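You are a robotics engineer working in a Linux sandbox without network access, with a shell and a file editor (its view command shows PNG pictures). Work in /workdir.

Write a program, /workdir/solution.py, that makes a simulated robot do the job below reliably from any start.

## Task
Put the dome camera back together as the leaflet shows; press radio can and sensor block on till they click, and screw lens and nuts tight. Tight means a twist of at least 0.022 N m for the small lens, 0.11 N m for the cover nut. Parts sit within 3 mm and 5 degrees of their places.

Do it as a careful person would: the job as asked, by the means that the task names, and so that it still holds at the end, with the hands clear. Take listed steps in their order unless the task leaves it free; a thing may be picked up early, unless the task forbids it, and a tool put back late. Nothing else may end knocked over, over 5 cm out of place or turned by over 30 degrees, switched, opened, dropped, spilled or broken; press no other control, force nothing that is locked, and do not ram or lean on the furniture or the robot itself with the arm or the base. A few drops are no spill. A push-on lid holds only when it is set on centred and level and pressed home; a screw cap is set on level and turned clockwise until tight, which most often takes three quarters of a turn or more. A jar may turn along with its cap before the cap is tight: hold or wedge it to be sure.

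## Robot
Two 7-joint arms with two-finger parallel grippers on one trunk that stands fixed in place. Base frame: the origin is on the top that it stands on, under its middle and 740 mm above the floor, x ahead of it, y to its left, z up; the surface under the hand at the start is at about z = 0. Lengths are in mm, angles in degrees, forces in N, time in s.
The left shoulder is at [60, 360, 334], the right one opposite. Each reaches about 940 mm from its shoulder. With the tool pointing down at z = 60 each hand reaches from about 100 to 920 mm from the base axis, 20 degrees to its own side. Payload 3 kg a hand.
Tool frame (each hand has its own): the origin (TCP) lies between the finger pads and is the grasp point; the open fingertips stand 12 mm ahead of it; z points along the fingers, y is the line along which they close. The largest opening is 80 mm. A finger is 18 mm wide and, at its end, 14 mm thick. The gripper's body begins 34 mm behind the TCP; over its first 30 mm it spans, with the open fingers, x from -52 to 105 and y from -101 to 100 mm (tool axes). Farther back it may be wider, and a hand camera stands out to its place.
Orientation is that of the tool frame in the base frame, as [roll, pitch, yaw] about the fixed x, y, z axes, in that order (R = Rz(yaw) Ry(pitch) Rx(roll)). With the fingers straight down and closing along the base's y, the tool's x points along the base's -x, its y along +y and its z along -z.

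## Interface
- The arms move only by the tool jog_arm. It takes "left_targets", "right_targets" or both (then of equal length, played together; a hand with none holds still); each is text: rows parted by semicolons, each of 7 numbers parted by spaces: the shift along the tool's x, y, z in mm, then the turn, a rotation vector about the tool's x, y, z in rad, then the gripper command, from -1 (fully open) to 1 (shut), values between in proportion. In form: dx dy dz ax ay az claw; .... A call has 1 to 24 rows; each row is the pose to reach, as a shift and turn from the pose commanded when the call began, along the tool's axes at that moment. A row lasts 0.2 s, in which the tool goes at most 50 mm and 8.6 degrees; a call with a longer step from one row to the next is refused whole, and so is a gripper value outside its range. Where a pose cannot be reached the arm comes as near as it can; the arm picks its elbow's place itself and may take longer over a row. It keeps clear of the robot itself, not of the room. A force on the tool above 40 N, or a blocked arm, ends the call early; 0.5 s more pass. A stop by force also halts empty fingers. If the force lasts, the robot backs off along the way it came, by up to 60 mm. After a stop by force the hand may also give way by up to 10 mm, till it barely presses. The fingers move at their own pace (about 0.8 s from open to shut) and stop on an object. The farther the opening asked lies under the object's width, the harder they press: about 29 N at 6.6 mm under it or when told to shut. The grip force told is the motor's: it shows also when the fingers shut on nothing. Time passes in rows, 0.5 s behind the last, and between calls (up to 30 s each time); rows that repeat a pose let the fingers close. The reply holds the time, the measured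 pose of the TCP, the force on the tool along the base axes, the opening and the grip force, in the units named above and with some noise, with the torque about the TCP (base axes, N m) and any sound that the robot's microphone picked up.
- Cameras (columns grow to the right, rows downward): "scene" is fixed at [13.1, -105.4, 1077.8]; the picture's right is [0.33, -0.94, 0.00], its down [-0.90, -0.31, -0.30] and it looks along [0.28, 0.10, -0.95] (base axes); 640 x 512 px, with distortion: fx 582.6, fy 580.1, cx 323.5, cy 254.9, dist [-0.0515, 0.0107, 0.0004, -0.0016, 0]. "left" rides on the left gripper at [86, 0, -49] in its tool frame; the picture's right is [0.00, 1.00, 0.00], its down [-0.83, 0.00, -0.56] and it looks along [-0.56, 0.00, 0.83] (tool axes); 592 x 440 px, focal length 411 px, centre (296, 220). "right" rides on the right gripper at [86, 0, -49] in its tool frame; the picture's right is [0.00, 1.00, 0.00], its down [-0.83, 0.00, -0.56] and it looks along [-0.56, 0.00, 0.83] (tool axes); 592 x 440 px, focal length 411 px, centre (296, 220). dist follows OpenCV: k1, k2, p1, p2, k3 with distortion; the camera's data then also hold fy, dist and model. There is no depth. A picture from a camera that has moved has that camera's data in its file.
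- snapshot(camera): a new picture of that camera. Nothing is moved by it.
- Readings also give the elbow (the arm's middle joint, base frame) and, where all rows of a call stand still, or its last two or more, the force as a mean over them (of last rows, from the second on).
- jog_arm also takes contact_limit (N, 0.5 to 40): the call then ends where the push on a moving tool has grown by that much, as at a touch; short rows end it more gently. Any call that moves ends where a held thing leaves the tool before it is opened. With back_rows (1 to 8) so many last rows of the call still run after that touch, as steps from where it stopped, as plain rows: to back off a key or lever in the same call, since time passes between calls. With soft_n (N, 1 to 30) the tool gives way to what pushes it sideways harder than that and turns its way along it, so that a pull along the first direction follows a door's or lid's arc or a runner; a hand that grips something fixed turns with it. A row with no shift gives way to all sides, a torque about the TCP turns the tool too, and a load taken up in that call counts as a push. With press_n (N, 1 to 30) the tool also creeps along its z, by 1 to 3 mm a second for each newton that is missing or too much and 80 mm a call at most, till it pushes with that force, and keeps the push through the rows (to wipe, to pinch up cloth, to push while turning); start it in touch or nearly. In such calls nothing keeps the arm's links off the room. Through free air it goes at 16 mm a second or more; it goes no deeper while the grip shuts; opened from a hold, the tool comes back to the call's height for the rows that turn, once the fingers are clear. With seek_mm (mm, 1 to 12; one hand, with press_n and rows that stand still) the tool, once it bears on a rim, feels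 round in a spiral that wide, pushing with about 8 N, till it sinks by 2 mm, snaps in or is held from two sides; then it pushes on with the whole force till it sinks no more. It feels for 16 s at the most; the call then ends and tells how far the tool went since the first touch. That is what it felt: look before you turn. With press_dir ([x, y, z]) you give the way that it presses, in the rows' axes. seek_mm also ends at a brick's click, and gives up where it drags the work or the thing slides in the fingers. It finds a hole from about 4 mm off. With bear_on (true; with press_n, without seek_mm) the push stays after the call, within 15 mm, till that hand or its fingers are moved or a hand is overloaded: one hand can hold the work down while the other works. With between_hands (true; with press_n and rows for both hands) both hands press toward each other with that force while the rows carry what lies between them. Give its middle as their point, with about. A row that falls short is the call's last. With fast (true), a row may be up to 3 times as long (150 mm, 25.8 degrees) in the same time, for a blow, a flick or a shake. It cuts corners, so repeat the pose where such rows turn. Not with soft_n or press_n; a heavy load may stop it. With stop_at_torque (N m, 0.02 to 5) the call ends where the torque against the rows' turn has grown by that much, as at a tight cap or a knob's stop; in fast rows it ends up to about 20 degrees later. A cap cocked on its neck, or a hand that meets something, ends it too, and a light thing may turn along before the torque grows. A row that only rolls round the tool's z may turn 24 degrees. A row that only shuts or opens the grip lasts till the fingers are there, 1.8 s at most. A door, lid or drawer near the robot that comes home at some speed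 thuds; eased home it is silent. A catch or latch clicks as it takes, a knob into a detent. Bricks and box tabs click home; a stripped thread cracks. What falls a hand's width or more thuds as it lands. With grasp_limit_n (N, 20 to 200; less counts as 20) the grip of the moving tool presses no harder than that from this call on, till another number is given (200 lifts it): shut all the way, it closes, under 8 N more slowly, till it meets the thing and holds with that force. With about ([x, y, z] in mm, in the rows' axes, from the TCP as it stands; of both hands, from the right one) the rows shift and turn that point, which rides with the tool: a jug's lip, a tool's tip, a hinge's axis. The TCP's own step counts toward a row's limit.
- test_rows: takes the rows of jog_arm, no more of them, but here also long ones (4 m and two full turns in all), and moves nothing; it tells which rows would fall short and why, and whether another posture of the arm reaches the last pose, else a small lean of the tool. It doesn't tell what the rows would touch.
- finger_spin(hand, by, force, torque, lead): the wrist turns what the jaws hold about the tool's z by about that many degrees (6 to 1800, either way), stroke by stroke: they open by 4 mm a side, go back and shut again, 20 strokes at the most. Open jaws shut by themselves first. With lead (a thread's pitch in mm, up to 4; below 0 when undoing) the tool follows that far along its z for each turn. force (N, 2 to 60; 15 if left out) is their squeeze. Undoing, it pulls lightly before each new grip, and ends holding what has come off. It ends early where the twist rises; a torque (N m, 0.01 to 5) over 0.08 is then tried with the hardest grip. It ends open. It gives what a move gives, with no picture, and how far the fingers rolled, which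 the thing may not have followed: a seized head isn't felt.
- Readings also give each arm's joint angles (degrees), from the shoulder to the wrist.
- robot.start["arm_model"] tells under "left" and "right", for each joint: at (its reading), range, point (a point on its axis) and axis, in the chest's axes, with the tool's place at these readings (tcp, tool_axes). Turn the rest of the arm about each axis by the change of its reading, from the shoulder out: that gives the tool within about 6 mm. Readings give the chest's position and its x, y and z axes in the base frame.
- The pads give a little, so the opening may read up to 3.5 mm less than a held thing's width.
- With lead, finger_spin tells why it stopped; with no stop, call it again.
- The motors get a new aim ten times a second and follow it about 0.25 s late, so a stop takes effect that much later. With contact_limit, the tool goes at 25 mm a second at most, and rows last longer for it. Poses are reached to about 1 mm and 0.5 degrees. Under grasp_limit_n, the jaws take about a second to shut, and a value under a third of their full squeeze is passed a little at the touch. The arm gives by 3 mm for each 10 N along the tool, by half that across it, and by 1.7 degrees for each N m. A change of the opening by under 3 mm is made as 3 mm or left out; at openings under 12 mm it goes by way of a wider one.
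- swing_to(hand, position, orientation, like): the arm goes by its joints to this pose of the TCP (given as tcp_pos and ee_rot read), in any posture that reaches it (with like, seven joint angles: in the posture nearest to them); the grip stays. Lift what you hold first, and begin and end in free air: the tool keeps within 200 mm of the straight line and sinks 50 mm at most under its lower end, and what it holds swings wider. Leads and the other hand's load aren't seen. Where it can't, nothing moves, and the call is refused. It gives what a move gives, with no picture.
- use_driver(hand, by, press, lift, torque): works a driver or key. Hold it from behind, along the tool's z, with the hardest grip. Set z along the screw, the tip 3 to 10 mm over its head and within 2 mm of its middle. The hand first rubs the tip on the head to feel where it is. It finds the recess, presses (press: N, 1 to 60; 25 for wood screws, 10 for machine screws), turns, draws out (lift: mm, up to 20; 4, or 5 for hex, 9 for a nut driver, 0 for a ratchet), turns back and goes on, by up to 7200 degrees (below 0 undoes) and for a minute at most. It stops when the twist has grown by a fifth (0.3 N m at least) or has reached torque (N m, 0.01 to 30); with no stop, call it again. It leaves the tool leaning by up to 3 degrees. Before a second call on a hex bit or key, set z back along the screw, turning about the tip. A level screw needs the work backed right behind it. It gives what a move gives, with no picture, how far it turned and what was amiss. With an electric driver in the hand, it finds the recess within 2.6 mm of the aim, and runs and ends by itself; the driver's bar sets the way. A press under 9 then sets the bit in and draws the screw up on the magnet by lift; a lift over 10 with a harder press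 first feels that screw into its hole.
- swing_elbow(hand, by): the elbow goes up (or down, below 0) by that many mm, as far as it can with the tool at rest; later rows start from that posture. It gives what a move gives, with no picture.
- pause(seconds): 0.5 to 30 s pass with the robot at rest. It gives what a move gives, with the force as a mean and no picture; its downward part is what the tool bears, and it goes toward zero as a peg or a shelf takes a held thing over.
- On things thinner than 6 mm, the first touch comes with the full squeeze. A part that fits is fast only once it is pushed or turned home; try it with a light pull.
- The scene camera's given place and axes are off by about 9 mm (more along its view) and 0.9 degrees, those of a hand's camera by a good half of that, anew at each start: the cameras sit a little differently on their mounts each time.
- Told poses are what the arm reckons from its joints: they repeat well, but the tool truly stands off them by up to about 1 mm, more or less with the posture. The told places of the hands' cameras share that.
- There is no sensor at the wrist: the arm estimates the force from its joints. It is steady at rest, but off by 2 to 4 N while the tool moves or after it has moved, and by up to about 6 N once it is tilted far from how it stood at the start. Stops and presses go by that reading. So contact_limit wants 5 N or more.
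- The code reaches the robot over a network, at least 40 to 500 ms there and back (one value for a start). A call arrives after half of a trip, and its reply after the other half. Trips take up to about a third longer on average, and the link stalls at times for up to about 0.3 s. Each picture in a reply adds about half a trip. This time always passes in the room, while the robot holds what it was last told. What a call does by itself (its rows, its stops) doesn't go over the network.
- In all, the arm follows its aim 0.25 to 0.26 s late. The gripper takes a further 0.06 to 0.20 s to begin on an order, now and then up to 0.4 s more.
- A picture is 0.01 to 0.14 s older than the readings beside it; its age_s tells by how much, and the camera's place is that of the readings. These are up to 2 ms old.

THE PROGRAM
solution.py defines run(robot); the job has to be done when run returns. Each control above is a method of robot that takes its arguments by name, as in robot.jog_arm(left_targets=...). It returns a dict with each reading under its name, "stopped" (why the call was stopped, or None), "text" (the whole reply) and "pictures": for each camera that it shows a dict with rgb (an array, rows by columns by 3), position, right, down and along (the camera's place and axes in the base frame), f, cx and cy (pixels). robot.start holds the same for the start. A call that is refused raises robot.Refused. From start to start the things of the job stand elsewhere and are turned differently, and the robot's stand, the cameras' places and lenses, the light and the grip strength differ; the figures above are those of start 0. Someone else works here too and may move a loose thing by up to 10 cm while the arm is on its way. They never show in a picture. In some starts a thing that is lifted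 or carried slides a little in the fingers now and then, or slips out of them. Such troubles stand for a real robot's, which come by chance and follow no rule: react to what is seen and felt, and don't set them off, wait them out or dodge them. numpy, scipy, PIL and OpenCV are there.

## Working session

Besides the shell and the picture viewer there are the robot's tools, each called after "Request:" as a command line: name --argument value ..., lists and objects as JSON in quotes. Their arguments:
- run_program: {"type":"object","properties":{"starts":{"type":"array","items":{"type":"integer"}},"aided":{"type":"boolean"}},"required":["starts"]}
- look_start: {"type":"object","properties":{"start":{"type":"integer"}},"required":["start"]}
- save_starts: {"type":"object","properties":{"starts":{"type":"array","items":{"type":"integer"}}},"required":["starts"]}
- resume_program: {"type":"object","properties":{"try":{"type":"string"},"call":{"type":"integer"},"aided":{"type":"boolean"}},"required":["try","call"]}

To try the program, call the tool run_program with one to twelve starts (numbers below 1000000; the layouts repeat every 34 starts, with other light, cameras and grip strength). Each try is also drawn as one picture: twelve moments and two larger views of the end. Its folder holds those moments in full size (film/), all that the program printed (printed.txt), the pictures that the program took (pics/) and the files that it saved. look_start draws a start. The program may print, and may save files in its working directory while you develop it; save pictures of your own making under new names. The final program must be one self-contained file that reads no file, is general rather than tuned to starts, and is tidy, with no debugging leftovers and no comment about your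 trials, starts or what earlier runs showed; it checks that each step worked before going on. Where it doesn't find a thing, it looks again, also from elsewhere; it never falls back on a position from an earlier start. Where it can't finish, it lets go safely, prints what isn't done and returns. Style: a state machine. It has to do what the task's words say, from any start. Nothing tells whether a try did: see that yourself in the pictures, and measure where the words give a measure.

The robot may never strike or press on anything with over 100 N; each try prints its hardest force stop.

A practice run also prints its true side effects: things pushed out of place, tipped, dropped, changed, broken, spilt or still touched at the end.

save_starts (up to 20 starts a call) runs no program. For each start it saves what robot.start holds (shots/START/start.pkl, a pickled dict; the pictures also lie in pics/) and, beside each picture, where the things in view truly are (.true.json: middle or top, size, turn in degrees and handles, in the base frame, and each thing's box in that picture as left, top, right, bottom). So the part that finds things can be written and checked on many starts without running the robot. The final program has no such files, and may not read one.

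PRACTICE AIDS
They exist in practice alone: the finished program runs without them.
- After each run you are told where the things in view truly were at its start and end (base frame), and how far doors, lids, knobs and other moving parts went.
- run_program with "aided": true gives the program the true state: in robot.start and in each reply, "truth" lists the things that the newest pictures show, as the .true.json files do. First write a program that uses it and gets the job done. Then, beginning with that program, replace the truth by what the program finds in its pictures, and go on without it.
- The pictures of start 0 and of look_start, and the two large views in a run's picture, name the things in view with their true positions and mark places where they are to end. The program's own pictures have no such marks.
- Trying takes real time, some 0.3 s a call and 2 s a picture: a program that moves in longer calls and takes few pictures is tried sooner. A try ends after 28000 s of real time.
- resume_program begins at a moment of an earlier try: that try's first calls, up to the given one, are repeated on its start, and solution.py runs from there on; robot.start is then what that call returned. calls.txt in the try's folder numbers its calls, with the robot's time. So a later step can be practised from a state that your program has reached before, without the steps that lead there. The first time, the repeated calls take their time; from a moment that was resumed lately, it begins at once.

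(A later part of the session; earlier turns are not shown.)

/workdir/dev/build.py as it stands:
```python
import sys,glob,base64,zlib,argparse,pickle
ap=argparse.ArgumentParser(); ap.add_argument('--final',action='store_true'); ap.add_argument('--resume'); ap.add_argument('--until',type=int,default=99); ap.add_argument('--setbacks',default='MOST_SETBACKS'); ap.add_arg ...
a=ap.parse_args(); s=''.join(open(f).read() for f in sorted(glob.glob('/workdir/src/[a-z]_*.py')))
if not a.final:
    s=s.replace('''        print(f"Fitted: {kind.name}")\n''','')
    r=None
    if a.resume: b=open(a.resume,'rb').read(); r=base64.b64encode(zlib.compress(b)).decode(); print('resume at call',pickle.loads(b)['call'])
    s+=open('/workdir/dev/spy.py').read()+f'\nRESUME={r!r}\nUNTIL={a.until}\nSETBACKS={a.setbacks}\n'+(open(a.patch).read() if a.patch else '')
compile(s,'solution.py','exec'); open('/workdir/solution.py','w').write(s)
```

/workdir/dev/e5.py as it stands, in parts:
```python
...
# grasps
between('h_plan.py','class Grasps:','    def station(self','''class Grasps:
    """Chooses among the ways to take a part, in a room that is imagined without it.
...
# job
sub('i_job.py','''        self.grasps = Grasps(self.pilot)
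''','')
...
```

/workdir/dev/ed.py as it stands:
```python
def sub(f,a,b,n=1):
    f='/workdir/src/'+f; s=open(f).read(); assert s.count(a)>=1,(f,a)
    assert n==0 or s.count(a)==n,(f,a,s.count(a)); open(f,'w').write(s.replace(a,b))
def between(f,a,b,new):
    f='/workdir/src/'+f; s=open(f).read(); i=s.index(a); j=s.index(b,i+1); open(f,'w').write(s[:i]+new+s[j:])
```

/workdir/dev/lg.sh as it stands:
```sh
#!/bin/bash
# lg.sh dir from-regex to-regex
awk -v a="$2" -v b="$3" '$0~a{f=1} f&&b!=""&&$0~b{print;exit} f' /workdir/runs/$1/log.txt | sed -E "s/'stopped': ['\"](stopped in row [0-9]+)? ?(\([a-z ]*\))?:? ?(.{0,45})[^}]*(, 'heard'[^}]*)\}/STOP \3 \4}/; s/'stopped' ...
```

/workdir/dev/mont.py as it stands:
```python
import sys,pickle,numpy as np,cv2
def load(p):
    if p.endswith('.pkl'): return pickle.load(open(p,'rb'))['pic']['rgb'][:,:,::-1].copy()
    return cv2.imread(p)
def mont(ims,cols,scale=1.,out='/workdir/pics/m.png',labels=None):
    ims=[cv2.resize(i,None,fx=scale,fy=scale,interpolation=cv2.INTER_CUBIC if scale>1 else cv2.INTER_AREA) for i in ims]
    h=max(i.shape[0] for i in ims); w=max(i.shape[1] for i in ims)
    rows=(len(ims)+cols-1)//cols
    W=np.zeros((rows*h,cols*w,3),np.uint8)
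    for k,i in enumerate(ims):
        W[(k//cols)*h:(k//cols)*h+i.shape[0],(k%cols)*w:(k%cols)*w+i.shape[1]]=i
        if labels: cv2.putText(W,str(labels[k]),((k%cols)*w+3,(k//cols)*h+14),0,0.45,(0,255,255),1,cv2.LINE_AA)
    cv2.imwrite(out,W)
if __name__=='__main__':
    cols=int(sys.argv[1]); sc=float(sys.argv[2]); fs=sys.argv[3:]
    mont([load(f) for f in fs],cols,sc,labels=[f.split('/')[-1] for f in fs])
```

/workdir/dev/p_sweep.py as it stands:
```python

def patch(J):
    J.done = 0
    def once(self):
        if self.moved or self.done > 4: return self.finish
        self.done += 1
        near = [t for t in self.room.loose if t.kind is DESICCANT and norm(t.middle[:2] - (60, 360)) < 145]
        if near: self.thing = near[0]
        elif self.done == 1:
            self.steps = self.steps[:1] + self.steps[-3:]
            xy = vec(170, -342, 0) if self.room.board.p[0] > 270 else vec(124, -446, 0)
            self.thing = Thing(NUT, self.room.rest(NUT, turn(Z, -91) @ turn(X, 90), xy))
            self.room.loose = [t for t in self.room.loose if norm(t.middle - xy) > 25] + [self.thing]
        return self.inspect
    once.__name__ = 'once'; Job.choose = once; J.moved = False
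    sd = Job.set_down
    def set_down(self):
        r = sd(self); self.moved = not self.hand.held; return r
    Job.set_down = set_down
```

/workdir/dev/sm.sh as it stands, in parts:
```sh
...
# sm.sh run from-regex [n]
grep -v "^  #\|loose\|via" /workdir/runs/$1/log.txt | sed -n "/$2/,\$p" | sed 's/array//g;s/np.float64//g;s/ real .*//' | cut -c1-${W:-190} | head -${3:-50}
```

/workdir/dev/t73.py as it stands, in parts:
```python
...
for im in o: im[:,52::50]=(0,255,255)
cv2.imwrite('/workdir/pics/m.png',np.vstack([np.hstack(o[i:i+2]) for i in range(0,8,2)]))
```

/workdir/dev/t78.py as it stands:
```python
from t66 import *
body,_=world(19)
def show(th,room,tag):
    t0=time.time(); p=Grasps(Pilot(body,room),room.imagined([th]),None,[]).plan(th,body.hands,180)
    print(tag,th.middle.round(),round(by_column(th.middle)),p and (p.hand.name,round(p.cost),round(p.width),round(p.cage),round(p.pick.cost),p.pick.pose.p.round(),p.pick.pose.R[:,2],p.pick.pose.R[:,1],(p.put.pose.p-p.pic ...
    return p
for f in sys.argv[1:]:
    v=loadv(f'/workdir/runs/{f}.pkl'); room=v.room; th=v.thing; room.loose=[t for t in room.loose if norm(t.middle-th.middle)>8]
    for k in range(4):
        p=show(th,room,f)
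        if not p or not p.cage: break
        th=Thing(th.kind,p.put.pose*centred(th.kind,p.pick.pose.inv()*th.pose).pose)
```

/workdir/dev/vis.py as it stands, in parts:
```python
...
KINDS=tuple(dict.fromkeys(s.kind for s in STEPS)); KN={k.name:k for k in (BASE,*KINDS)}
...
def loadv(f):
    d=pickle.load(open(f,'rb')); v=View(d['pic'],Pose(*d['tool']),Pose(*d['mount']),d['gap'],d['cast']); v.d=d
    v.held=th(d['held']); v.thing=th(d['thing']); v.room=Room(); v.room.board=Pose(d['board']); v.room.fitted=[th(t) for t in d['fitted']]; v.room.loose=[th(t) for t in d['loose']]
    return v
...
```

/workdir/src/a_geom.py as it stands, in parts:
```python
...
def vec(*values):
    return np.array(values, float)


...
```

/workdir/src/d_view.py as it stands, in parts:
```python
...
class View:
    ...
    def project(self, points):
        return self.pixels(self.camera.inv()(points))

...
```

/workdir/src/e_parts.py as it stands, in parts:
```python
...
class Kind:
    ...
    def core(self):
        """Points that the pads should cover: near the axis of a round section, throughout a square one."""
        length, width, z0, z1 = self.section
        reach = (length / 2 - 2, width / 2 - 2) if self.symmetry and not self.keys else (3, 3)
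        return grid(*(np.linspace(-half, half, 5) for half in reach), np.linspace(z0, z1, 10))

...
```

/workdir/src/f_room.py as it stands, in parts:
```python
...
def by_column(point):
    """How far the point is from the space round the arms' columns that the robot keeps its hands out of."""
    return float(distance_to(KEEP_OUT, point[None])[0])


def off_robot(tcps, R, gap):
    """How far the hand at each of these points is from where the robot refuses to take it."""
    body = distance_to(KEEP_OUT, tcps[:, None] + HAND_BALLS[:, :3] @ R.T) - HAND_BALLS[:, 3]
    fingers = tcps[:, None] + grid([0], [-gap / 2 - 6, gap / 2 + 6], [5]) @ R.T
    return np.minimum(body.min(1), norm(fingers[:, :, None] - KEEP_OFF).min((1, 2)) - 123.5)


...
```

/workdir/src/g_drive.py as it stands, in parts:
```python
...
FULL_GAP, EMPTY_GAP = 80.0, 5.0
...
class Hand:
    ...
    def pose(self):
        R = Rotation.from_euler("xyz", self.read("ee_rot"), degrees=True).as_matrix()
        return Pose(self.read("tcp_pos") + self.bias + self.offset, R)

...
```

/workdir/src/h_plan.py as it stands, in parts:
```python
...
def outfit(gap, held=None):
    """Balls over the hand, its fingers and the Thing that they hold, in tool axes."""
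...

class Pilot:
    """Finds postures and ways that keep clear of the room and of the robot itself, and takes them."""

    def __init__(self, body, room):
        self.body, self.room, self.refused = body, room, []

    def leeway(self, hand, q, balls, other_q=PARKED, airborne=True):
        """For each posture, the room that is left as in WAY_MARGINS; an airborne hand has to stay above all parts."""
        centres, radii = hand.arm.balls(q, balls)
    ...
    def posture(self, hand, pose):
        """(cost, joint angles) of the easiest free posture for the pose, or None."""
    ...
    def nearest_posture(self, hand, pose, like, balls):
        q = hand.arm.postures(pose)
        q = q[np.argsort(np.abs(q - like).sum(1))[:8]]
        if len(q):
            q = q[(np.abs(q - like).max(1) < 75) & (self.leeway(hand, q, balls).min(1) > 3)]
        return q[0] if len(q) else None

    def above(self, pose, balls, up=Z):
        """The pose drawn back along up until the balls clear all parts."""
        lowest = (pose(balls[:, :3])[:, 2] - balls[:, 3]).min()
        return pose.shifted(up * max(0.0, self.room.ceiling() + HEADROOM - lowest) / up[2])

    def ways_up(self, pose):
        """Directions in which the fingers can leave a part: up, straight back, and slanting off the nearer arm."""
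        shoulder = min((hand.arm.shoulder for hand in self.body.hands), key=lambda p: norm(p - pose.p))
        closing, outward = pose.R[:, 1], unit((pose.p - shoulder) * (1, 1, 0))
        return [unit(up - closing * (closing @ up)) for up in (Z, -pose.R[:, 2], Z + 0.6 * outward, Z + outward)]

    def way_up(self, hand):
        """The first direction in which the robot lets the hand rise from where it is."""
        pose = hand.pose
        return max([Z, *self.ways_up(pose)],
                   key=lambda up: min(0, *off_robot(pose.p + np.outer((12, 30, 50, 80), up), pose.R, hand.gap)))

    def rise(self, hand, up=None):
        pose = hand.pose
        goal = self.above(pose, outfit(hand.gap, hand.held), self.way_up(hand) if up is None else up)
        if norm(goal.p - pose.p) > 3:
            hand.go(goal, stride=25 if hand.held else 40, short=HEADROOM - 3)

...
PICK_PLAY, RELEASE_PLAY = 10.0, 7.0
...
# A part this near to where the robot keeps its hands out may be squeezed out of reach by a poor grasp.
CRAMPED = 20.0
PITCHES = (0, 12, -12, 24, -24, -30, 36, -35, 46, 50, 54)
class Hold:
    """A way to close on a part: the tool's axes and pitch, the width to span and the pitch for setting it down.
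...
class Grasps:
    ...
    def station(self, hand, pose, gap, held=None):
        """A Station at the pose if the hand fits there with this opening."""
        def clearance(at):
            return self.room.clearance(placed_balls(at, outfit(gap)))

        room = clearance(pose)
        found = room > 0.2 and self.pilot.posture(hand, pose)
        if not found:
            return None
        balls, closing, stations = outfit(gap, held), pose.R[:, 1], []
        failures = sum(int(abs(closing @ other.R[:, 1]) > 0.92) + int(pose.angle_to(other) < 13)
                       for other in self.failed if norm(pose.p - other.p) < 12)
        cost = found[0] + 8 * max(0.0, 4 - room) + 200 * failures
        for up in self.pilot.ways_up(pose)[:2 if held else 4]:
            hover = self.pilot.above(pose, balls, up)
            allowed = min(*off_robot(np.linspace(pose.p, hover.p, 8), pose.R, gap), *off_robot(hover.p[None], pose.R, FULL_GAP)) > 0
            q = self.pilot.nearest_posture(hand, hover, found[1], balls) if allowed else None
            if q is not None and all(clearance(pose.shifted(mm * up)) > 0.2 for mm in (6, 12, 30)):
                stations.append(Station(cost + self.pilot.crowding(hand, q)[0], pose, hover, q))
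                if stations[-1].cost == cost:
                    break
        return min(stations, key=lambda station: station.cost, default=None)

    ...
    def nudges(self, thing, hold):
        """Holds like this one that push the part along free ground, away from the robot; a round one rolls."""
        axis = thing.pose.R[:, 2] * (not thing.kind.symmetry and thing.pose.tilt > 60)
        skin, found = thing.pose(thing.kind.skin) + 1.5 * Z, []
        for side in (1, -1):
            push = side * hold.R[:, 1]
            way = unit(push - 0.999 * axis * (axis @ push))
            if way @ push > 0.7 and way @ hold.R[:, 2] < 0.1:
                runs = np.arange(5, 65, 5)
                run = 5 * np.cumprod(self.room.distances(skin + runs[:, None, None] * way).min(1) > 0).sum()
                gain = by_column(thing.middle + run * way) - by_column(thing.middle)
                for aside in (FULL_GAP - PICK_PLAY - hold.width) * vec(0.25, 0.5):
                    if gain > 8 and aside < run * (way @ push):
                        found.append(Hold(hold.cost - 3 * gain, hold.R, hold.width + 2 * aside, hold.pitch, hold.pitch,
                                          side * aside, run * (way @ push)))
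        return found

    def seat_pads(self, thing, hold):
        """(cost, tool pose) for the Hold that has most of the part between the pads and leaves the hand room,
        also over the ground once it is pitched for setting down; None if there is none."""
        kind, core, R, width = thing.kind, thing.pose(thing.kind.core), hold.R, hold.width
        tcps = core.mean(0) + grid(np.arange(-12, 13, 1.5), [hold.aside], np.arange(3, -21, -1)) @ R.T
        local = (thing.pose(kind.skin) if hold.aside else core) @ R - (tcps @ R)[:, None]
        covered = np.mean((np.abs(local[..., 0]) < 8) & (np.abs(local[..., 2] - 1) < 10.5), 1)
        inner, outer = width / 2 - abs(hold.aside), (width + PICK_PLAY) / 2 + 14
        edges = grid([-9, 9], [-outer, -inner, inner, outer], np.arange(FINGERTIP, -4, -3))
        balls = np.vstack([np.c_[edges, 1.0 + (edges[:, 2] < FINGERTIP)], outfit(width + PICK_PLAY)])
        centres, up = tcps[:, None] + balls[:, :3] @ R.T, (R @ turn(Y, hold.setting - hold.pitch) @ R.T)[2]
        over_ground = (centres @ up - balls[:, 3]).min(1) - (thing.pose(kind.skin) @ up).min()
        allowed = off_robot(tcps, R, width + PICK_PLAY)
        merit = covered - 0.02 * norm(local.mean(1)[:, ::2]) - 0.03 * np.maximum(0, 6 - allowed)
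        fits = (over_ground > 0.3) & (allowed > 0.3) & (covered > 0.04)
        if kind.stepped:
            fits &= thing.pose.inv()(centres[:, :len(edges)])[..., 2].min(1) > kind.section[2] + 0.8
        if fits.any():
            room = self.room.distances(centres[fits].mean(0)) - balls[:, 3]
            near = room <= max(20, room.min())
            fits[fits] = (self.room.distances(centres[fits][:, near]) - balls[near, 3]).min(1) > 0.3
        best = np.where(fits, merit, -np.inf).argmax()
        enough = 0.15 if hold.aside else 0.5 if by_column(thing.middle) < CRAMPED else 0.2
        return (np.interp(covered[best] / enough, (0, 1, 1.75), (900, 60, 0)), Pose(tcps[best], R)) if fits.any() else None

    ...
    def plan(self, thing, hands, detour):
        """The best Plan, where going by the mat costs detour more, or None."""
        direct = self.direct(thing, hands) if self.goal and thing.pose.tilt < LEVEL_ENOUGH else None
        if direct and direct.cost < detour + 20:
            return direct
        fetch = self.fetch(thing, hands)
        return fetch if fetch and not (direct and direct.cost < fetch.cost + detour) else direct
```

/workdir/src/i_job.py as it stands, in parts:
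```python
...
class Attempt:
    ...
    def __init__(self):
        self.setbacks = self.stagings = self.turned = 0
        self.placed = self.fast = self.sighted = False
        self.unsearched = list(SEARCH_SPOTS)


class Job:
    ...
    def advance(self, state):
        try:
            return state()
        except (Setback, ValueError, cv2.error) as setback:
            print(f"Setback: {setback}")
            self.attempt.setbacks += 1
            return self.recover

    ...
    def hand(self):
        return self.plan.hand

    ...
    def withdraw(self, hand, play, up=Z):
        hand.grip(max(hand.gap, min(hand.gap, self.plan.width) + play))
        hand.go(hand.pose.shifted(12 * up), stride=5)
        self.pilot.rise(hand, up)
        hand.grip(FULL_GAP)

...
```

```bash
cd /workdir/dev; cat > /tmp/e.py <<'E'
from ed import *
sub('h_plan.py','runs = np.arange(5, 65, 5)','runs = np.arange(5, 95, 5)')
sub('h_plan.py','Hold(hold.cost - 3 * gain,','Hold(hold.cost - 2 * gain,')
sub('h_plan.py','enough = 0.15 if hold.aside else 0.5 if by_column(thing.middle) < CRAMPED else 0.2','enough = 0.55 if not hold.aside and not kind.symmetry and by_column(thing.middle) < CRAMPED else 0.2')
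between('h_plan.py','''        pose = hand.pose
        return max([Z, *self.ways_up(pose)],''','''    def rise(''','''        pose, balls = hand.pose, outfit(hand.gap, hand.held)
        return max([Z, *self.ways_up(pose)], key=lambda up: min(0, rising_room(pose, self.above(pose, balls, up), hand.gap)))

''')
sub('h_plan.py','''            allowed = min(*off_robot(np.linspace(pose.p, hover.p, 8), pose.R, gap), *off_robot(hover.p[None], pose.R, FULL_GAP)) > 0
            q = self.pilot.nearest_posture(hand, hover, found[1], balls) if allowed else None
''','''            q = self.pilot.nearest_posture(hand, hover, found[1], balls) if rising_room(pose, hover, gap) > 0 else None
''')
sub('h_plan.py','''class Pilot:''','''def rising_room(pose, hover, gap):
    """How far the hand stays off the robot as it rises from the pose to hover, and opens there."""
    return min(*off_robot(np.linspace(pose.p, hover.p, 8)[1:], pose.R, gap), *off_robot(hover.p[None], pose.R, FULL_GAP))


class Pilot:''')
sub('h_plan.py','''        found = room > 0.2 and self.pilot.posture(hand, pose)''','''        found = room > 0.2 and off_robot(pose.p[None], pose.R, gap)[0] > 0 and self.pilot.posture(hand, pose)''')
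sub('i_job.py','''        self.attempt.setbacks += 1
        self.withdraw(hand, RELEASE_PLAY, plan.put.up)''','''        self.attempt.nudges += 1
        self.attempt.setbacks += self.attempt.nudges > 4
        self.withdraw(hand, RELEASE_PLAY, plan.put.up)''')
sub('i_job.py','self.setbacks = self.stagings = self.turned = 0','self.setbacks = self.stagings = self.nudges = self.turned = 0')
E
PYTHONPATH=. python3 /tmp/e.py; grep -n -B2 "recognised True" ../runs/040_start64/log.txt | grep -A2 PIC | grep -E "PIC|recogn" | sed -n 1,24p | cut -c1-90 | paste - - ; sed -i 's/round(cov(th,p),2))/round(cov(th,p),2),round(np.mean([abs(x)<8 and abs(z-1)<10.5 for x,y,z in p.pick.pose.inv()(th.pose(th.kind.skin))]),2))/' t78.py;  (python3 t78.py 039_start64/v115 035_start87/v157 038_start19/v026 > /tmp/o1 & python3 t78.py 039_start121/v161 038_start52/v022 038_start18/v022; wait; cat /tmp/o1) | sed 's/array//g; s/np.float64//g'
```

```text
96-  PIC v022	97:  recognised True cover nut [ 131.39 -446.66    9.75] y-66.4 t90.0 0.72
133-  PIC v024	134:  recognised True cover nut [ 121.23 -455.64    9.72] y-63.4 t90.0 0.78
169-  PIC v026	170:  recognised True cover nut [ 111.25 -461.99    9.61] y-101.3 t90.0 0.77
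209-  PIC v028	210:  recognised True cover nut [  85.21 -485.21    9.74] y-130.9 t90.0 0.63
268-  PIC v030	269:  recognised True cover nut [  76.91 -474.6     9.68] y-104.7 t90.0 0.75
309-  PIC v032	310:  recognised True cover nut [  73.27 -477.22    9.8 ] y-95.3 t90.0 0.72
340-  PIC v034	342:  recognised True cover nut [  64.58 -483.75    9.73] y-132.2 t90.0 0.8
355-  PIC v036	357:  recognised True cover nut [  64.71 -483.77    9.79] y-81.2 t90.0 0.76
371-  PIC v037	372:  recognised True cover nut [  64.84 -483.76    9.79] y-83.5 t90.0 0.71
411-  PIC v039	413:  recognised True cover nut [  59.53 -489.76    9.8 ] y-102.8 t90.0 0.85
426-  PIC v040	427:  recognised True cover nut [  59.71 -489.52    9.79] y-103.3 t90.0 0.66
039_start121/v161 [ 170. -342.   10.] 8 ('left', 764, 70, 27, 245, ([ 178., -317.,   24.]), ([-0.81,  0.  , -0.59]), ([0., 1., 0.]), ([ 0., 60.,  0.]), (0.05), (0.26)) 8
039_start121/v161 [ 170. -257.   10.] 47 ('left', 538, 20, 0, 91, ([ 171., -257.,   17.]), ([-0.72,  0.01, -0.69]), ([0.01, 1.  , 0.  ]), ([269., 259.,   8.]), (0.9), (0.57)) 8
038_start52/v022 [167. 326.   6.] 9 ('right', 1367, 70, 39, 227, ([180., 306.,  21.]), ([-0.78,  0.  , -0.63]), ([0., 1., 0.]), ([0., 0., 0.]), (0.03), (0.1)) 6
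038_start52/v022 [167. 306.   6.] 16 ('right', 975, 51, 39, 367, ([181., 297.,  16.]), ([-0.41,  0.  , -0.91]), ([-0., -1.,  0.]), ([  0., -24.,   0.]), (0.13), (0.2)) 6
038_start52/v022 [167. 273.   6.] 34 ('right', 797, 39, 0, 275, ([176., 275.,  19.]), ([-0.7 , -0.17, -0.69]), ([-0.24,  0.97,  0.  ]), ([ 283., -227.,    8.]), (0.15), (0.16)) 4
038_start18/v022 [165. 323.   6.] 8 ('right', 1344, 70, 41, 305, ([177., 307.,  21.]), ([-0.77, -0.13, -0.63]), ([-0.17,  0.98,  0.  ]), ([  2., -12.,   0.]), (0.11), (0.1)) 6
038_start18/v022 [171. 294.   6.] 25 ('right', 399, 30, 0, 245, ([177., 293.,  20.]), ([-0.5 ,  0.06, -0.87]), ([-0.11, -0.99,  0.  ]), ([ 281., -252.,    8.]), (0.2), (0.16)) 2
039_start64/v115 [ 124. -446.   10.] 4 ('right', 770, 70, 30, 182, ([ 121., -473.,   24.]), ([-0.7 ,  0.4 , -0.59]), ([0.5 , 0.87, 0.  ]), ([-27., -47.,   0.]), (0.0), (0.17)) 7
039_start64/v115 [  85. -514.   10.] 52 ('right', 704, 23, 0, 128, ([  85., -514.,   16.]), ([-0.7 ,  0.4 , -0.59]), ([0.5 , 0.87, 0.  ]), ([307., 513.,   8.]), (0.91), (0.56)) 9
035_start87/v157 [ 171. -343.   10.] 8 ('left', 809, 70, 27, 334, ([ 182., -317.,   17.]), ([-0.52,  0.  , -0.86]), ([-0., -1.,  0.]), ([ 0., 60.,  0.]), (0.24), (0.32)) 7
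035_start87/v157 [ 171. -257.   10.] 47 ('left', 537, 20, 0, 90, ([ 172., -257.,   17.]), ([-0.72,  0.01, -0.69]), ([0.01, 1.  , 0.  ]), ([269., 259.,   8.]), (0.9), (0.57)) 7
038_start19/v026 [ 157. -316.   10.] 3 ('left', 1410, 46, 29, 310, ([ 174., -313.,   24.]), ([-0.52, -0.62, -0.59]), ([-0.77,  0.64,  0.  ]), ([ 5., -4.,  0.]), (0.0), (0.11)) 5
038_start19/v026 [ 171. -327.   10.] 12 ('left', 1217, 19, 0, 382, ([ 179., -325.,   19.]), ([-0.54, -0.09, -0.84]), ([ 0.17, -0.98,  0.  ]), ([260., 334.,   8.]), (0.42), (0.33)) 6
```

```bash
cd /workdir/dev; cat > /tmp/e.py <<'E'
from ed import *
sub('h_plan.py','''        local = (thing.pose(kind.skin) if hold.aside else core) @ R - (tcps @ R)[:, None]
''','''        touched = np.vstack([core[::2], thing.pose(kind.skin)]) if hold.aside else core
        local = touched @ R - (tcps @ R)[:, None]
''')
E
PYTHONPATH=. python3 /tmp/e.py; python3 -c "
from vis import *
print([(k.name,len(k.skin)) for k in KINDS])"; (python3 t78.py 039_start64/v115 040_start64/v024 040_start64/v026 040_start64/v028 > /tmp/o1 & python3 t78.py 039_start121/v161 038_start52/v022 040_start30/v022; wait; cat /tmp/o1) | sed 's/array//g; s/np.float64//g'
```

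```text
[('loudspeaker', 96), ('desiccant block', 80), ('power board', 180), ('brass spacer', 144), ('mainboard', 242), ('sensor block', 132), ('radio can', 56), ('small lens', 60), ('infrared ring', 72), ('lens hood', 96), ('black liner', 372), ('clear bubble', 464), ('dome cover', 1580), ('cover nut', 72)]
039_start121/v161 [ 170. -342.   10.] 8 ('left', 857, 70, 27, 368, ([ 179., -317.,   18.]), ([-0.54,  0.  , -0.84]), ([-0., -1.,  0.]), ([ 0., 60.,  0.]), (0.29), (0.36)) 9
039_start121/v161 [ 170. -257.   10.] 47 ('left', 538, 20, 0, 91, ([ 171., -257.,   17.]), ([-0.72,  0.01, -0.69]), ([0.01, 1.  , 0.  ]), ([269., 259.,   8.]), (0.9), (0.57)) 9
038_start52/v022 [167. 326.   6.] 9 ('right', 1424, 70, 41, 274, ([179., 309.,  21.]), ([-0.77, -0.13, -0.63]), ([-0.17,  0.98,  0.  ]), ([  3., -18.,   0.]), (0.08), (0.09)) 7
038_start52/v022 [173. 290.   6.] 29 ('right', 301, 30, 0, 148, ([179., 289.,  20.]), ([-0.5 ,  0.06, -0.87]), ([-0.11, -0.99,  0.  ]), ([ 279., -246.,    8.]), (0.2), (0.16)) 3
040_start30/v022 [ 121. -446.   10.] 2 ('right', 1388, 70, 29, 234, ([ 115., -473.,   24.]), ([-0.62,  0.52, -0.59]), ([0.64, 0.77, 0.  ]), ([-15., -18.,   0.]), (0.0), (0.11)) 7
040_start30/v022 [  90. -482.   10.] 22 ('right', 725, 22, 0, 172, ([  92., -485.,   19.]), ([-0.62,  0.52, -0.59]), ([0.64, 0.77, 0.  ]), ([295., 500.,   8.]), (0.71), (0.46)) 7
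039_start64/v115 [ 124. -446.   10.] 4 ('right', 1214, 70, 30, 182, ([ 121., -473.,   24.]), ([-0.7 ,  0.4 , -0.59]), ([0.5 , 0.87, 0.  ]), ([-27., -47.,   0.]), (0.0), (0.17)) 8
039_start64/v115 [  85. -514.   10.] 52 ('right', 704, 23, 0, 128, ([  85., -514.,   16.]), ([-0.7 ,  0.4 , -0.59]), ([0.5 , 0.87, 0.  ]), ([307., 513.,   8.]), (0.91), (0.56)) 9
040_start64/v024 [ 114. -453.   10.] 5 ('right', 912, 70, 30, 435, ([ 105., -477.,   21.]), ([-0.6 ,  0.5 , -0.63]), ([0.64, 0.77, 0.  ]), ([-19., -23.,   0.]), (0.2), (0.39)) 7
040_start64/v024 [  80. -495.   10.] 32 ('right', 694, 26, 0, 221, ([  84., -498.,   16.]), ([-0.7 ,  0.41, -0.59]), ([0.51, 0.86, 0.  ]), ([305., 500.,   8.]), (0.78), (0.57)) 8
040_start64/v026 [ 105. -458.   10.] 4 ('right', 808, 70, 29, 314, ([  98., -484.,   18.]), ([-0.6 ,  0.5 , -0.63]), ([0.64, 0.77, 0.  ]), ([-15., -18.,   0.]), (0.13), (0.38)) 7
040_start64/v026 [  74. -494.   10.] 32 ('right', 623, 26, 0, 171, ([  76., -496.,   16.]), ([-0.57,  0.51, -0.64]), ([0.67, 0.74, 0.  ]), ([315., 496.,   8.]), (0.9), (0.56)) 8
040_start64/v028 [  79. -483.   10.] 20 ('right', 650, 26, 0, 181, ([  84., -488.,   20.]), ([-0.64,  0.5 , -0.59]), ([0.61, 0.79, 0.  ]), ([304., 492.,   8.]), (0.29), (0.42)) 8
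```

```bash
cd /workdir/dev; sed -i 's/^CRAMPED = 20.0/CRAMPED = 30.0/' ../src/h_plan.py; python3 build.py --patch p_sweep.py
```

```text
(no output)
```

Request:
run_program --starts '[64,30,121,86]' --aided true

```text
start 64: the program ran to its end; ended at 333 s after 160 calls; force stops 0; side effects: none; picture: runs/041_start64/film.png
truly, at the start (base frame, mm): power board middle [131.0, -34.0, 12.0], turned 75.0 degrees; desiccant block middle [141.0, 64.0, 14.0], turned 141.0 degrees; small loudspeaker middle [398.0, 111.0, 14.0], turned -49.0 degrees; brass spacer middle [19.0, 81.0, 10.0], turned 53.0 degrees; brass spacer middle [4.0, 159.0, 10.0], turned -169.0 degrees; brass spacer middle [219.0, 260.0, 18.0], turned -104.0 degrees; camera mainboard middle [289.0, 150.0, 20.0], turned -90.0 degrees; infrared ring middle [195.0, -240.0, 18.0], turned -90.0 degrees; lens hood middle [278.0, -315.0, 13.0], turned -125.0 degrees; black liner middle [335.0, -250.0, 20.0], turned -90.0 degrees; clear bubble middle [420.0, -250.0, 27.0], turned -90.0 degrees; dome cover middle [378.0, -475.0, 30.0], turned -175.0 degrees; radio can middle [416.0, -54.0, 14.0], turned 161.0 degrees; sensor block middle [370.0, -92.0, 19.0], turned -160.0 degrees; small lens middle [452.0, 206.0, 17.0], turned 16.0 degrees; cover nut middle [55.0, -193.0, 7.0], turned 139.0 degrees
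truly, at the end (base frame, mm): power board middle [131.0, -34.0, 12.0], turned 75.0 degrees; desiccant block middle [141.0, 64.0, 14.0], turned 141.0 degrees; small loudspeaker middle [398.0, 111.0, 14.0], turned -49.0 degrees; brass spacer middle [19.0, 81.0, 10.0], turned 53.0 degrees; brass spacer middle [4.0, 159.0, 10.0], turned -169.0 degrees; brass spacer middle [219.0, 260.0, 18.0], turned -104.0 degrees; camera mainboard middle [289.0, 150.0, 20.0], turned -90.0 degrees; infrared ring middle [195.0, -240.0, 18.0], turned -90.0 degrees; lens hood middle [278.0, -315.0, 13.0], turned -125.0 degrees; black liner middle [335.0, -250.0, 20.0], turned -90.0 degrees; clear bubble middle [420.0, -250.0, 27.0], turned -90.0 degrees; dome cover middle [378.0, -475.0, 30.0], turned -175.0 degrees; radio can middle [416.0, -54.0, 14.0], turned 161.0 degrees; sensor block middle [370.0, -92.0, 19.0], turned -160.0 degrees; small lens middle [452.0, 206.0, 17.0], turned 16.0 degrees; cover nut middle [55.0, -193.0, 7.0], turned 139.0 degrees
done 14, calls 160, pics 32, clock 333, real 379

start 30: the program ran to its end; ended at 408 s after 166 calls; force stops 0; side effects: none; picture: runs/041_start30/film.png
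truly, at the start (base frame, mm): power board middle [131.0, -34.0, 12.0], turned 75.0 degrees; desiccant block middle [141.0, 64.0, 14.0], turned 141.0 degrees; small loudspeaker middle [398.0, 111.0, 14.0], turned -49.0 degrees; brass spacer middle [19.0, 81.0, 10.0], turned 53.0 degrees; brass spacer middle [4.0, 159.0, 10.0], turned -169.0 degrees; brass spacer middle [219.0, 260.0, 18.0], turned -104.0 degrees; camera mainboard middle [289.0, 150.0, 20.0], turned -90.0 degrees; infrared ring middle [195.0, -240.0, 18.0], turned -90.0 degrees; lens hood middle [278.0, -315.0, 13.0], turned -125.0 degrees; black liner middle [335.0, -250.0, 20.0], turned -90.0 degrees; clear bubble middle [420.0, -250.0, 27.0], turned -90.0 degrees; dome cover middle [378.0, -475.0, 30.0], turned -175.0 degrees; radio can middle [416.0, -54.0, 14.0], turned 161.0 degrees; sensor block middle [370.0, -92.0, 19.0], turned -160.0 degrees; small lens middle [452.0, 206.0, 17.0], turned 16.0 degrees; cover nut middle [55.0, -193.0, 7.0], turned 139.0 degrees
truly, at the end (base frame, mm): power board middle [131.0, -34.0, 12.0], turned 75.0 degrees; desiccant block middle [141.0, 64.0, 14.0], turned 141.0 degrees; small loudspeaker middle [398.0, 111.0, 14.0], turned -49.0 degrees; brass spacer middle [19.0, 81.0, 10.0], turned 53.0 degrees; brass spacer middle [4.0, 159.0, 10.0], turned -169.0 degrees; brass spacer middle [219.0, 260.0, 18.0], turned -104.0 degrees; camera mainboard middle [289.0, 150.0, 20.0], turned -90.0 degrees; infrared ring middle [195.0, -240.0, 18.0], turned -90.0 degrees; lens hood middle [278.0, -315.0, 13.0], turned -125.0 degrees; black liner middle [335.0, -250.0, 20.0], turned -90.0 degrees; clear bubble middle [420.0, -250.0, 27.0], turned -90.0 degrees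; dome cover middle [378.0, -475.0, 30.0], turned -175.0 degrees; radio can middle [416.0, -54.0, 14.0], turned 161.0 degrees; sensor block middle [370.0, -92.0, 19.0], turned -160.0 degrees; small lens middle [452.0, 206.0, 17.0], turned 16.0 degrees; cover nut middle [55.0, -193.0, 7.0], turned 139.0 degrees
Setback in approach loudspeaker : the right arm finds no free way
Setback in approach loudspeaker : the right arm finds no free way
Setback in inspect loudspeaker : no hand can look at the cover nut
Setback in approach loudspeaker : the right arm finds no free way
Setback in inspect loudspeaker : no hand can look at the cover nut
Setback in finish loudspeaker : the right arm finds no free way
done 14, calls 166, pics 31, clock 408, real 481

start 121: the program ran to its end; ended at 290 s after 127 calls; force stops 0; side effects: none; picture: runs/041_start121/film.png
truly, at the start (base frame, mm): power board middle [177.0, 191.0, 12.0], turned -7.0 degrees; desiccant block middle [173.0, -94.0, 6.0], turned -28.0 degrees; small loudspeaker middle [382.0, 58.0, 14.0], turned -31.0 degrees; brass spacer middle [250.0, 176.0, 18.0], turned 6.0 degrees; brass spacer middle [170.0, -19.0, 6.0], turned -86.0 degrees; brass spacer middle [250.0, 294.0, 18.0], turned 36.0 degrees; camera mainboard middle [339.0, 200.0, 20.0], turned -90.0 degrees; infrared ring middle [245.0, -190.0, 18.0], turned -90.0 degrees; lens hood middle [310.0, -190.0, 13.0], turned -90.0 degrees; black liner middle [459.0, -203.0, 20.0], turned 97.0 degrees; clear bubble middle [467.0, -85.0, 27.0], turned -73.0 degrees; dome cover middle [436.0, -415.0, 30.0], turned -166.0 degrees; radio can middle [337.0, 93.0, 14.0], turned 140.0 degrees; sensor block middle [492.0, 64.0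, 19.0], turned -49.0 degrees; small lens middle [440.0, 288.0, 17.0], turned 102.0 degrees; cover nut middle [191.0, -147.0, 15.0], turned 52.0 degrees
truly, at the end (base frame, mm): power board middle [177.0, 191.0, 12.0], turned -7.0 degrees; desiccant block middle [173.0, -94.0, 6.0], turned -28.0 degrees; small loudspeaker middle [382.0, 58.0, 14.0], turned -31.0 degrees; brass spacer middle [250.0, 176.0, 18.0], turned 7.0 degrees; brass spacer middle [170.0, -19.0, 6.0], turned -86.0 degrees; brass spacer middle [250.0, 294.0, 18.0], turned 36.0 degrees; camera mainboard middle [339.0, 200.0, 20.0], turned -90.0 degrees; infrared ring middle [245.0, -190.0, 18.0], turned -90.0 degrees; lens hood middle [310.0, -190.0, 13.0], turned -90.0 degrees; black liner middle [459.0, -203.0, 20.0], turned 98.0 degrees; clear bubble middle [467.0, -85.0, 27.0], turned -73.0 degrees; dome cover middle [436.0, -415.0, 30.0], turned -166.0 degrees; radio can middle [337.0, 93.0, 14.0], turned 140.0 degrees; sensor block middle [492.0, 64.0, 19.0], turned -49.0 degrees; small lens middle [440.0, 288.0, 17.0], turned 102.0 degrees; cover nut middle [191.0, -147.0, 15.0], turned 52.0 degrees
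done 14, calls 127, pics 26, clock 290, real 350

start 86: the program ran to its end; ended at 252 s after 119 calls; force stops 0; side effects: none; picture: runs/041_start86/film.png
truly, at the start (base frame, mm): power board middle [159.0, 231.0, 7.0], turned 0.0 degrees; desiccant block middle [167.0, 324.0, 6.0], turned 173.0 degrees; small loudspeaker middle [444.0, 111.0, 14.0], turned 108.0 degrees; brass spacer middle [158.0, -116.0, 10.0], turned 149.0 degrees; brass spacer middle [235.0, 103.0, 18.0], turned 145.0 degrees; brass spacer middle [250.0, 261.0, 18.0], turned -6.0 degrees; camera mainboard middle [339.0, 250.0, 20.0], turned -90.0 degrees; infrared ring middle [245.0, -140.0, 18.0], turned -90.0 degrees; lens hood middle [317.0, -186.0, 13.0], turned 117.0 degrees; black liner middle [385.0, -150.0, 20.0], turned -90.0 degrees; clear bubble middle [469.0, -180.0, 27.0], turned -41.0 degrees; dome cover middle [389.0, -373.0, 30.0], turned -105.0 degrees; radio can middle [401.0, 79.0, 14.0], turned 156.0 degrees; sensor block middle [431.0, -34.0, 19.0], turned -150.0 degrees; small lens middle [444.0, 284.0, 17.0], turned -18.0 degrees; cover nut middle [222.0, -253.0, 15.0], turned -87.0 degrees
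truly, at the end (base frame, mm): power board middle [159.0, 231.0, 7.0], turned 0.0 degrees; desiccant block middle [466.0, 38.0, 14.0], turned -30.0 degrees; small loudspeaker middle [444.0, 111.0, 14.0], turned 108.0 degrees; brass spacer middle [158.0, -116.0, 10.0], turned 149.0 degrees; brass spacer middle [235.0, 103.0, 18.0], turned 145.0 degrees; brass spacer middle [250.0, 261.0, 18.0], turned -6.0 degrees; camera mainboard middle [339.0, 250.0, 20.0], turned -90.0 degrees; infrared ring middle [245.0, -140.0, 18.0], turned -90.0 degrees; lens hood middle [317.0, -186.0, 13.0], turned 117.0 degrees; black liner middle [385.0, -150.0, 20.0], turned -90.0 degrees; clear bubble middle [469.0, -180.0, 27.0], turned -41.0 degrees; dome cover middle [389.0, -373.0, 30.0], turned -105.0 degrees; radio can middle [401.0, 79.0, 14.0], turned 156.0 degrees; sensor block middle [431.0, -34.0, 19.0], turned -150.0 degrees; small lens middle [444.0, 284.0, 17.0], turned -18.0 degrees; cover nut middle [222.0, -253.0, 15.0], turned -87.0 degrees
done 0, calls 119, pics 25, clock 252, real 311
```

```bash
cd /workdir; for s in 64 30 121 86; do echo "=== $s"; W=170 bash dev/lg.sh 041_start$s "^ONCE" "" | grep -v -E "identify|^ +via|PIC|^ONCE|^RECOVER" | awk '/^(INSPECT|APPROACH|PICK|NUDGE|GRASP|CARRY|SET_DOWN|UNBLOCK|SEARCH)/{st=$1; if(st=="NUDGE"||st=="GRASP"||st=="SET_DOWN")print; next} (st=="GRASP"&&/grasp_limit/)||(st=="NUDGE"&&/cl:/)||(st=="APPROACH"&&/recognised|plan/)||/SETBACK/{print}' ; done
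```

```text
=== 64
  recognised True cover nut [ 130.62 -446.47    9.75] y-65.0 t90.0 0.8
  plan ('right', False, 1157, np.float64(70.0), 174, ([ 120.58, -473.12,   23.97]), ([-0.7 ,  0.4 , -0.59]), 58, ([  93.58, -519.89,   23.97]), ([-0.7 ,  0.4 , -0.59]))
NUDGE [loudspeaker] real 259
  #82 207.8 jog_a r {cl: 6.0} p[  94.2 -520.2   23.7] F[-0.3, 1.3, -1.0] g29.6/0.0 
=== 30
  recognised True cover nut [ 128.1  -445.81    9.58] y-101.5 t90.0 0.86
  plan ('right', False, 1342, np.float64(70.0), 266, ([ 113.98, -472.4 ,   24.39]), ([-0.62,  0.52, -0.59]), 87, ([  94.7 , -495.38,   24.39]), ([-0.62,  0.52, -0.59]))
NUDGE [loudspeaker] real 261
  #83 210.7 jog_a r {cl: 6.0} p[  94.3 -495.2   25.1] F[-0.3, 0.4, 0.1] g30.0/0.0 
  recognised True cover nut [ 114.32 -455.87    9.53] y-90.9 t90.0 0.82
  plan ('right', False, 1035, np.float64(70.0), 402, ([ 100.35, -479.93,   19.6 ]), ([-0.6 ,  0.5 , -0.63]), 130, ([  84.92, -498.32,   19.6 ]), ([-0.6 ,  0.5 , -0.63]))
NUDGE [loudspeaker] real 309
  #107 260.6 jog_a r {cl: 6.0} p[  84.5 -498.9   19.8] F[0.9, 0.4, -0.3] g30.0/0.1 
  SETBACK the right arm finds no free way
  recognised True cover nut [  86.41 -488.57    9.74] y-124.3 t90.0 0.84
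  plan ('right', False, 789, np.float64(70.0), 296, ([  69.48, -509.69,   16.29]), ([-0.7 ,  0.4 , -0.59]), 181, ([  51.48, -540.87,   16.29]), ([-0.7 ,  0.4 , -0.59]))
NUDGE [loudspeaker] real 397
  #145 342.1 jog_a r {cl: 6.0} p[  51.9 -541.2   16.1] F[0.8, 1.8, -0.3] g29.7/0.1 
  SETBACK the right arm finds no free way
  SETBACK no hand can look at the cover nut
  SETBACK the right arm finds no free way
  SETBACK no hand can look at the cover nut
  SETBACK the right arm finds no free way
=== 121
  recognised True cover nut [ 177.13 -342.24    9.8 ] y-91.5 t90.0 0.67
  plan ('left', False, 800, np.float64(70.0), 337, ([ 179.49, -316.96,   18.25]), ([-0.54,  0.  , -0.84]), 86, ([ 179.49, -256.96,   18.25]), ([-0.54,  0.  , -0.84]))
NUDGE [loudspeaker] real 255
  #84 209.7 jog_a l {cl: 6.0} p[ 179.4 -256.8   18.2] F[-0.5, -1.2, -0.8] g27.0/0.0 
  recognised True cover nut [ 161.39 -263.87    9.79] y-90.1 t90.0 0.71
  plan ('left', False, 642, np.float64(19.8), 181, ([ 155.17, -263.87,   19.53]), ([-0.77,  0.  , -0.64]), 161, ([439.81,   1.52,  27.54]), ([-0.  , -0.77, -0.64]))
GRASP [loudspeaker] real 323
  #108 262.7 jog_a l {'grasp_limit_n': 200} p[ 155.3 -263.7   20.3] F[1.3, 0.6, -1.4] g18.9/31.0 
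SET_DOWN [loudspeaker] real 332
=== 86
  recognised True desiccant block [166.84 324.56  -0.  ] y83.4 t0.0 1.14
  plan ('right', False, 1391, np.float64(70.0), 239, ([179.29, 308.3 ,  21.36]), ([-0.77, -0.13, -0.63]), 120, ([181.38, 296.48,  21.36]), ([-0.77, -0.13, -0.63]))
NUDGE [loudspeaker] real 239
  #82 182.1 jog_a r {cl: 6.0} p[181.8 296.4  21. ] F[-1.4, -0.5, -0.6] g40.8/0.1 
  recognised True desiccant block [166.15 299.91  -0.02] y81.2 t0.0 1.2
  plan ('right', False, 903, np.float64(30.0), 565, ([174.06, 298.68,  19.84]), ([-0.49,  0.08, -0.87]), 73, ([456.97,  43.69,  27.86]), ([ 0.43, -0.25, -0.87]))
GRASP [loudspeaker] real 288
  #101 226.1 jog_a r {'grasp_limit_n': 200} p[173.6 298.3  19.6] F[-0.6, 0.4, 1.0] g28.6/31.6 
SET_DOWN [loudspeaker] real 300
```

```bash
cd /workdir; FULL=1 W=200 bash dev/lg.sh 041_start64 "^NUDGE" "" | cut -c1-170 | grep -v "^ *via" | head -90 | grep -v -E "^  #.* swing"; echo =====; W=200 bash dev/lg.sh 041_start30 "#145 " "" | cut -c1-190; tail -3 runs/041_start30/calls.txt | cut -c1-400
```

```text
NUDGE [loudspeaker] real 259
  #81 203.4 jog_a r {'grasp_limit_n': 20} p[ 121.  -473.8   23.8] r[179.9, -54.0, 149.8] F[-0.2, 2.2, -3.3] T[0.02, -0.07, 0.08] g29.6/0.1 
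  #82 207.8 jog_a r {cl: 6.0} p[  94.2 -520.2   23.7] r[179.9, -54.1, 149.8] F[-0.3, 1.3, -1.0] T[0.08, -0.01, 0.14] g29.6/0.0 
  #83 208.9 jog_a r  p[  94.2 -520.1   23.6] r[179.9, -54.1, 149.8] F[-0.3, 1.4, -1.0] T[0.06, -0.01, 0.17] g36.7/0.0 
  #84 210.1 jog_a r  p[  93.9 -519.7   35.8] r[179.9, -54.0, 149.8] F[-1.3, 1.8, -2.0] T[-0.01, -0.06, 0.0] g36.7/0.0 
  #85 211.1 jog_a r  p[  93.8 -519.8   95.4] r[179.9, -53.8, 149.9] F[-1.5, 2.8, -1.0] T[-0.12, -0.27, 0.05] g36.7/0.1 
  #86 212.3 jog_a r  p[  94.  -519.9   95.2] r[179.9, -54.0, 149.9] F[-1.6, 2.7, -1.1] T[-0.11, -0.28, 0.05] g79.8/0.1 
INSPECT [loudspeaker] real 268
  PIC v023
  identify cover nut 1 [  94.96 -523.93    1.18] y10.4 t9.6 0.0
  recognised False cover nut [  94.96 -523.93    1.18] y10.4 t9.6 0.0
SEARCH [loudspeaker] real 279
  PIC v024
  loose [('loulou', 400, 110, 0, 1.21), ('covnut', 56, -194, 0, 1.26), ('covnut', 122, -117, 0, 1.0), ('covnut', 262, -244, 90, 0.66)]
ONCE [loudspeaker] real 290
INSPECT [loudspeaker] real 290
  PIC v025
  identify cover nut 1 [ 104.2  -509.62    4.49] y25.4 t41.4 0.0
  recognised False cover nut [ 104.2  -509.62    4.49] y25.4 t41.4 0.0
SEARCH [loudspeaker] real 300
  PIC v026
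  loose [('loulou', 400, 110, 0, 1.21), ('covnut', 56, -194, 0, 1.26), ('covnut', 122, -117, 0, 1.0), ('covnut', 262, -244, 90, 0.66)]
ONCE [loudspeaker] real 311
INSPECT [loudspeaker] real 311
  PIC v027
  identify cover nut 1 [  74.77 -523.52    1.2 ] y-18.0 t10.0 0.0
  recognised False cover nut [  74.77 -523.52    1.2 ] y-18.0 t10.0 0.0
SEARCH [loudspeaker] real 320
  PIC v028
  loose [('loulou', 400, 110, 0, 1.21), ('covnut', 56, -194, 0, 1.26), ('covnut', 122, -117, 0, 1.0), ('covnut', 262, -244, 90, 0.66)]
ONCE [loudspeaker] real 330
INSPECT [loudspeaker] real 330
  PIC v029
  identify cover nut 1 [  85.91 -547.79    5.46] y-142.6 t50.1 0.0
  recognised False cover nut [  85.91 -547.79    5.46] y-142.6 t50.1 0.0
SEARCH [loudspeaker] real 341
  PIC v030
  loose [('loulou', 400, 110, 0, 1.21), ('covnut', 56, -194, 0, 1.26), ('covnut', 122, -117, 0, 1.0), ('covnut', 262, -244, 90, 0.66)]
ONCE [loudspeaker] real 352
INSPECT [loudspeaker] real 352
  PIC v031
  identify cover nut 1 [  63.63 -515.85    9.8 ] y60.3 t90.0 0.0
  recognised False cover nut [  63.63 -515.85    9.8 ] y60.3 t90.0 0.0
SEARCH [loudspeaker] real 363
=====
  #145 342.1 jog_a r {cl: 6.0} p[  51.9 -541.2   16.1] F[0.8, 1.8, -0.3] g29.7/0.1 
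  #146 343.6 jog_a r  p[  51.9 -541.1   16.1] F[0.8, 1.9, -0.1] g36.6/0.1 
  #147 344.9 jog_a r  p[  51.7 -540.9   29. ] F[0.5, 1.6, -0.1] g36.6/0.1 
  #148 346.1 jog_a r  p[  51.7 -540.9   94.9] F[-1.1, -0.5, -0.2] g36.6/0.0 
  #149 347.4 jog_a r  p[  51.7 -540.9   94.8] F[-1.0, -0.3, -0.2] g80.1/0.1 
INSPECT [loudspeaker] real 404
   via [-10.  23.  28. 141. -40. 140. -55.] from [-75.   2.   8. 167. -33.  64.  -8.] to [ -43.   10.  -68.  161. -150.  -28. -185.]
  #150 351.2 swing r  p[ 151.2 -536.7  178.9] F[-1.4, 1.8, 2.9] g80.1/0.0 
  #151 353.1 swing r  p[ 294.  -420.6  284.8] F[-2.9, 2.0, 4.7] g80.1/0.0 
  #152 354.8 swing r  p[ 391.6 -561.4  366.7] F[-1.5, 1.2, 2.2] g80.1/0.0 
  #153 356.4 swing r  p[ 400.1 -641.4  655.6] F[-2.7, 2.8, 3.3] g80.1/0.1 
  #154 358.0 swing r  p[ 339.  -459.5  923.6] F[-2.0, 2.5, 4.9] g80.1/0.1 
  #155 359.7 swing r  p[ 477.  -582.4  707.7] F[-1.2, 1.8, 5.6] g80.1/0.0 
  #156 361.6 swing r  p[ 586.4 -430.7  371.2] F[-0.3, -0.5, 3.5] g80.1/0.0 
  #157 364.0 swing r  p[ 480.8 -456.4  315.4] F[1.0, -0.1, 2.1] g80.1/0.1 
  #158 365.5 swing r  p[ 347.8 -416.2  240. ] F[0.6, -0.1, 1.7] g80.1/0.2 
  #159 367.6 swing r  p[ 239.3 -540.3  154.7] F[1.8, -0.1, 2.2] g80.1/0.0 
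  #160 369.3 swing r  p[  45.7 -542.5  106.4] F[1.9, -0.7, -0.1] g80.1/0.2 
  PIC v030
  identify cover nut 1 [  56.26 -538.19    9.8 ] y-122.6 t90.0 0.7
  identify cover nut 1 [  56.25 -538.19    9.8 ] y-122.7 t90.0 0.7
  recognised True cover nut [  56.25 -538.19    9.8 ] y-122.7 t90.0 0.7
  plan ('right', False, 581, np.float64(19.8), 198, ([  50.98, -534.8 ,   16.13]), ([-0.6 ,  0.39, -0.69]), 86, ([388.3 ,  -0.55,  24.13]), ([ 0.36, -0.62, -0.69]))
APPROACH [loudspeaker] real 436
  SETBACK the right arm finds no free way
RECOVER [loudspeaker] real 436
ONCE [loudspeaker] real 436
INSPECT [loudspeaker] real 436
  SETBACK no hand can look at the cover nut
RECOVER [loudspeaker] real 439
ONCE [loudspeaker] real 439
INSPECT [loudspeaker] real 439
  #163 388.3 swing r  p[  46.5 -538.2  107.3] F[1.0, 0.1, -0.7] g80.1/0.0 
  PIC v031
  identify cover nut 1 [  56.1  -538.12    9.78] y-96.2 t90.0 0.73
  identify cover nut 1 [  56.13 -538.1     9.63] y-142.0 t90.0 0.78
  recognised True cover nut [  56.13 -538.1     9.63] y-142.0 t90.0 0.78
  plan ('right', False, 823, np.float64(26.0), 517, ([  42.84, -530.65,   22.24]), ([ 0.19,  0.15, -0.97]), 74, ([385.96,   4.46,  31.48]), ([ 0.4 , -0.7 , -0.59]))
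APPROACH [loudspeaker] real 465
  SETBACK the right arm finds no free way
RECOVER [loudspeaker] real 466
ONCE [loudspeaker] real 466
INSPECT [loudspeaker] real 466
  SETBACK no hand can look at the cover nut
RECOVER [loudspeaker] real 469
ONCE [loudspeaker] real 469
FINISH [loudspeaker] real 469
  #166 407.7 swing l  p[275.2 208.8 839.6] F[1.8, -0.9, 2.8] g80.1/0.1 
  SETBACK the right arm finds no free way
164 389.5 s pause
165 389.7 s snapshot
166 407.7 s swing_to
```

```bash
cd /workdir/dev; cat > t70.py <<'E'
from vis import *
ims=[]
for f in ('041_start64/v022','041_start64/v023','041_start64/v024','041_start64/v028'):
    v=loadv(f'/workdir/runs/{f}.pkl'); im=np.ascontiguousarray(v.image[:,:,::-1]).astype(np.uint8)
    for x in range(0,200,50):
        for y in range(-700,-400,50):
            u=v.project(vec(x,y,0))
            if np.abs(u).max()<2000: cv2.putText(im,f'.{x},{y}',tuple(int(a) for a in u),0,0.3,(0,0,255),1)
    ims.append(im)
cv2.imwrite('/workdir/pics/m.png',np.vstack([np.hstack(ims[:2]),np.hstack(ims[2:])]))
E
python3 t70.py
```

```text
(no output)
```

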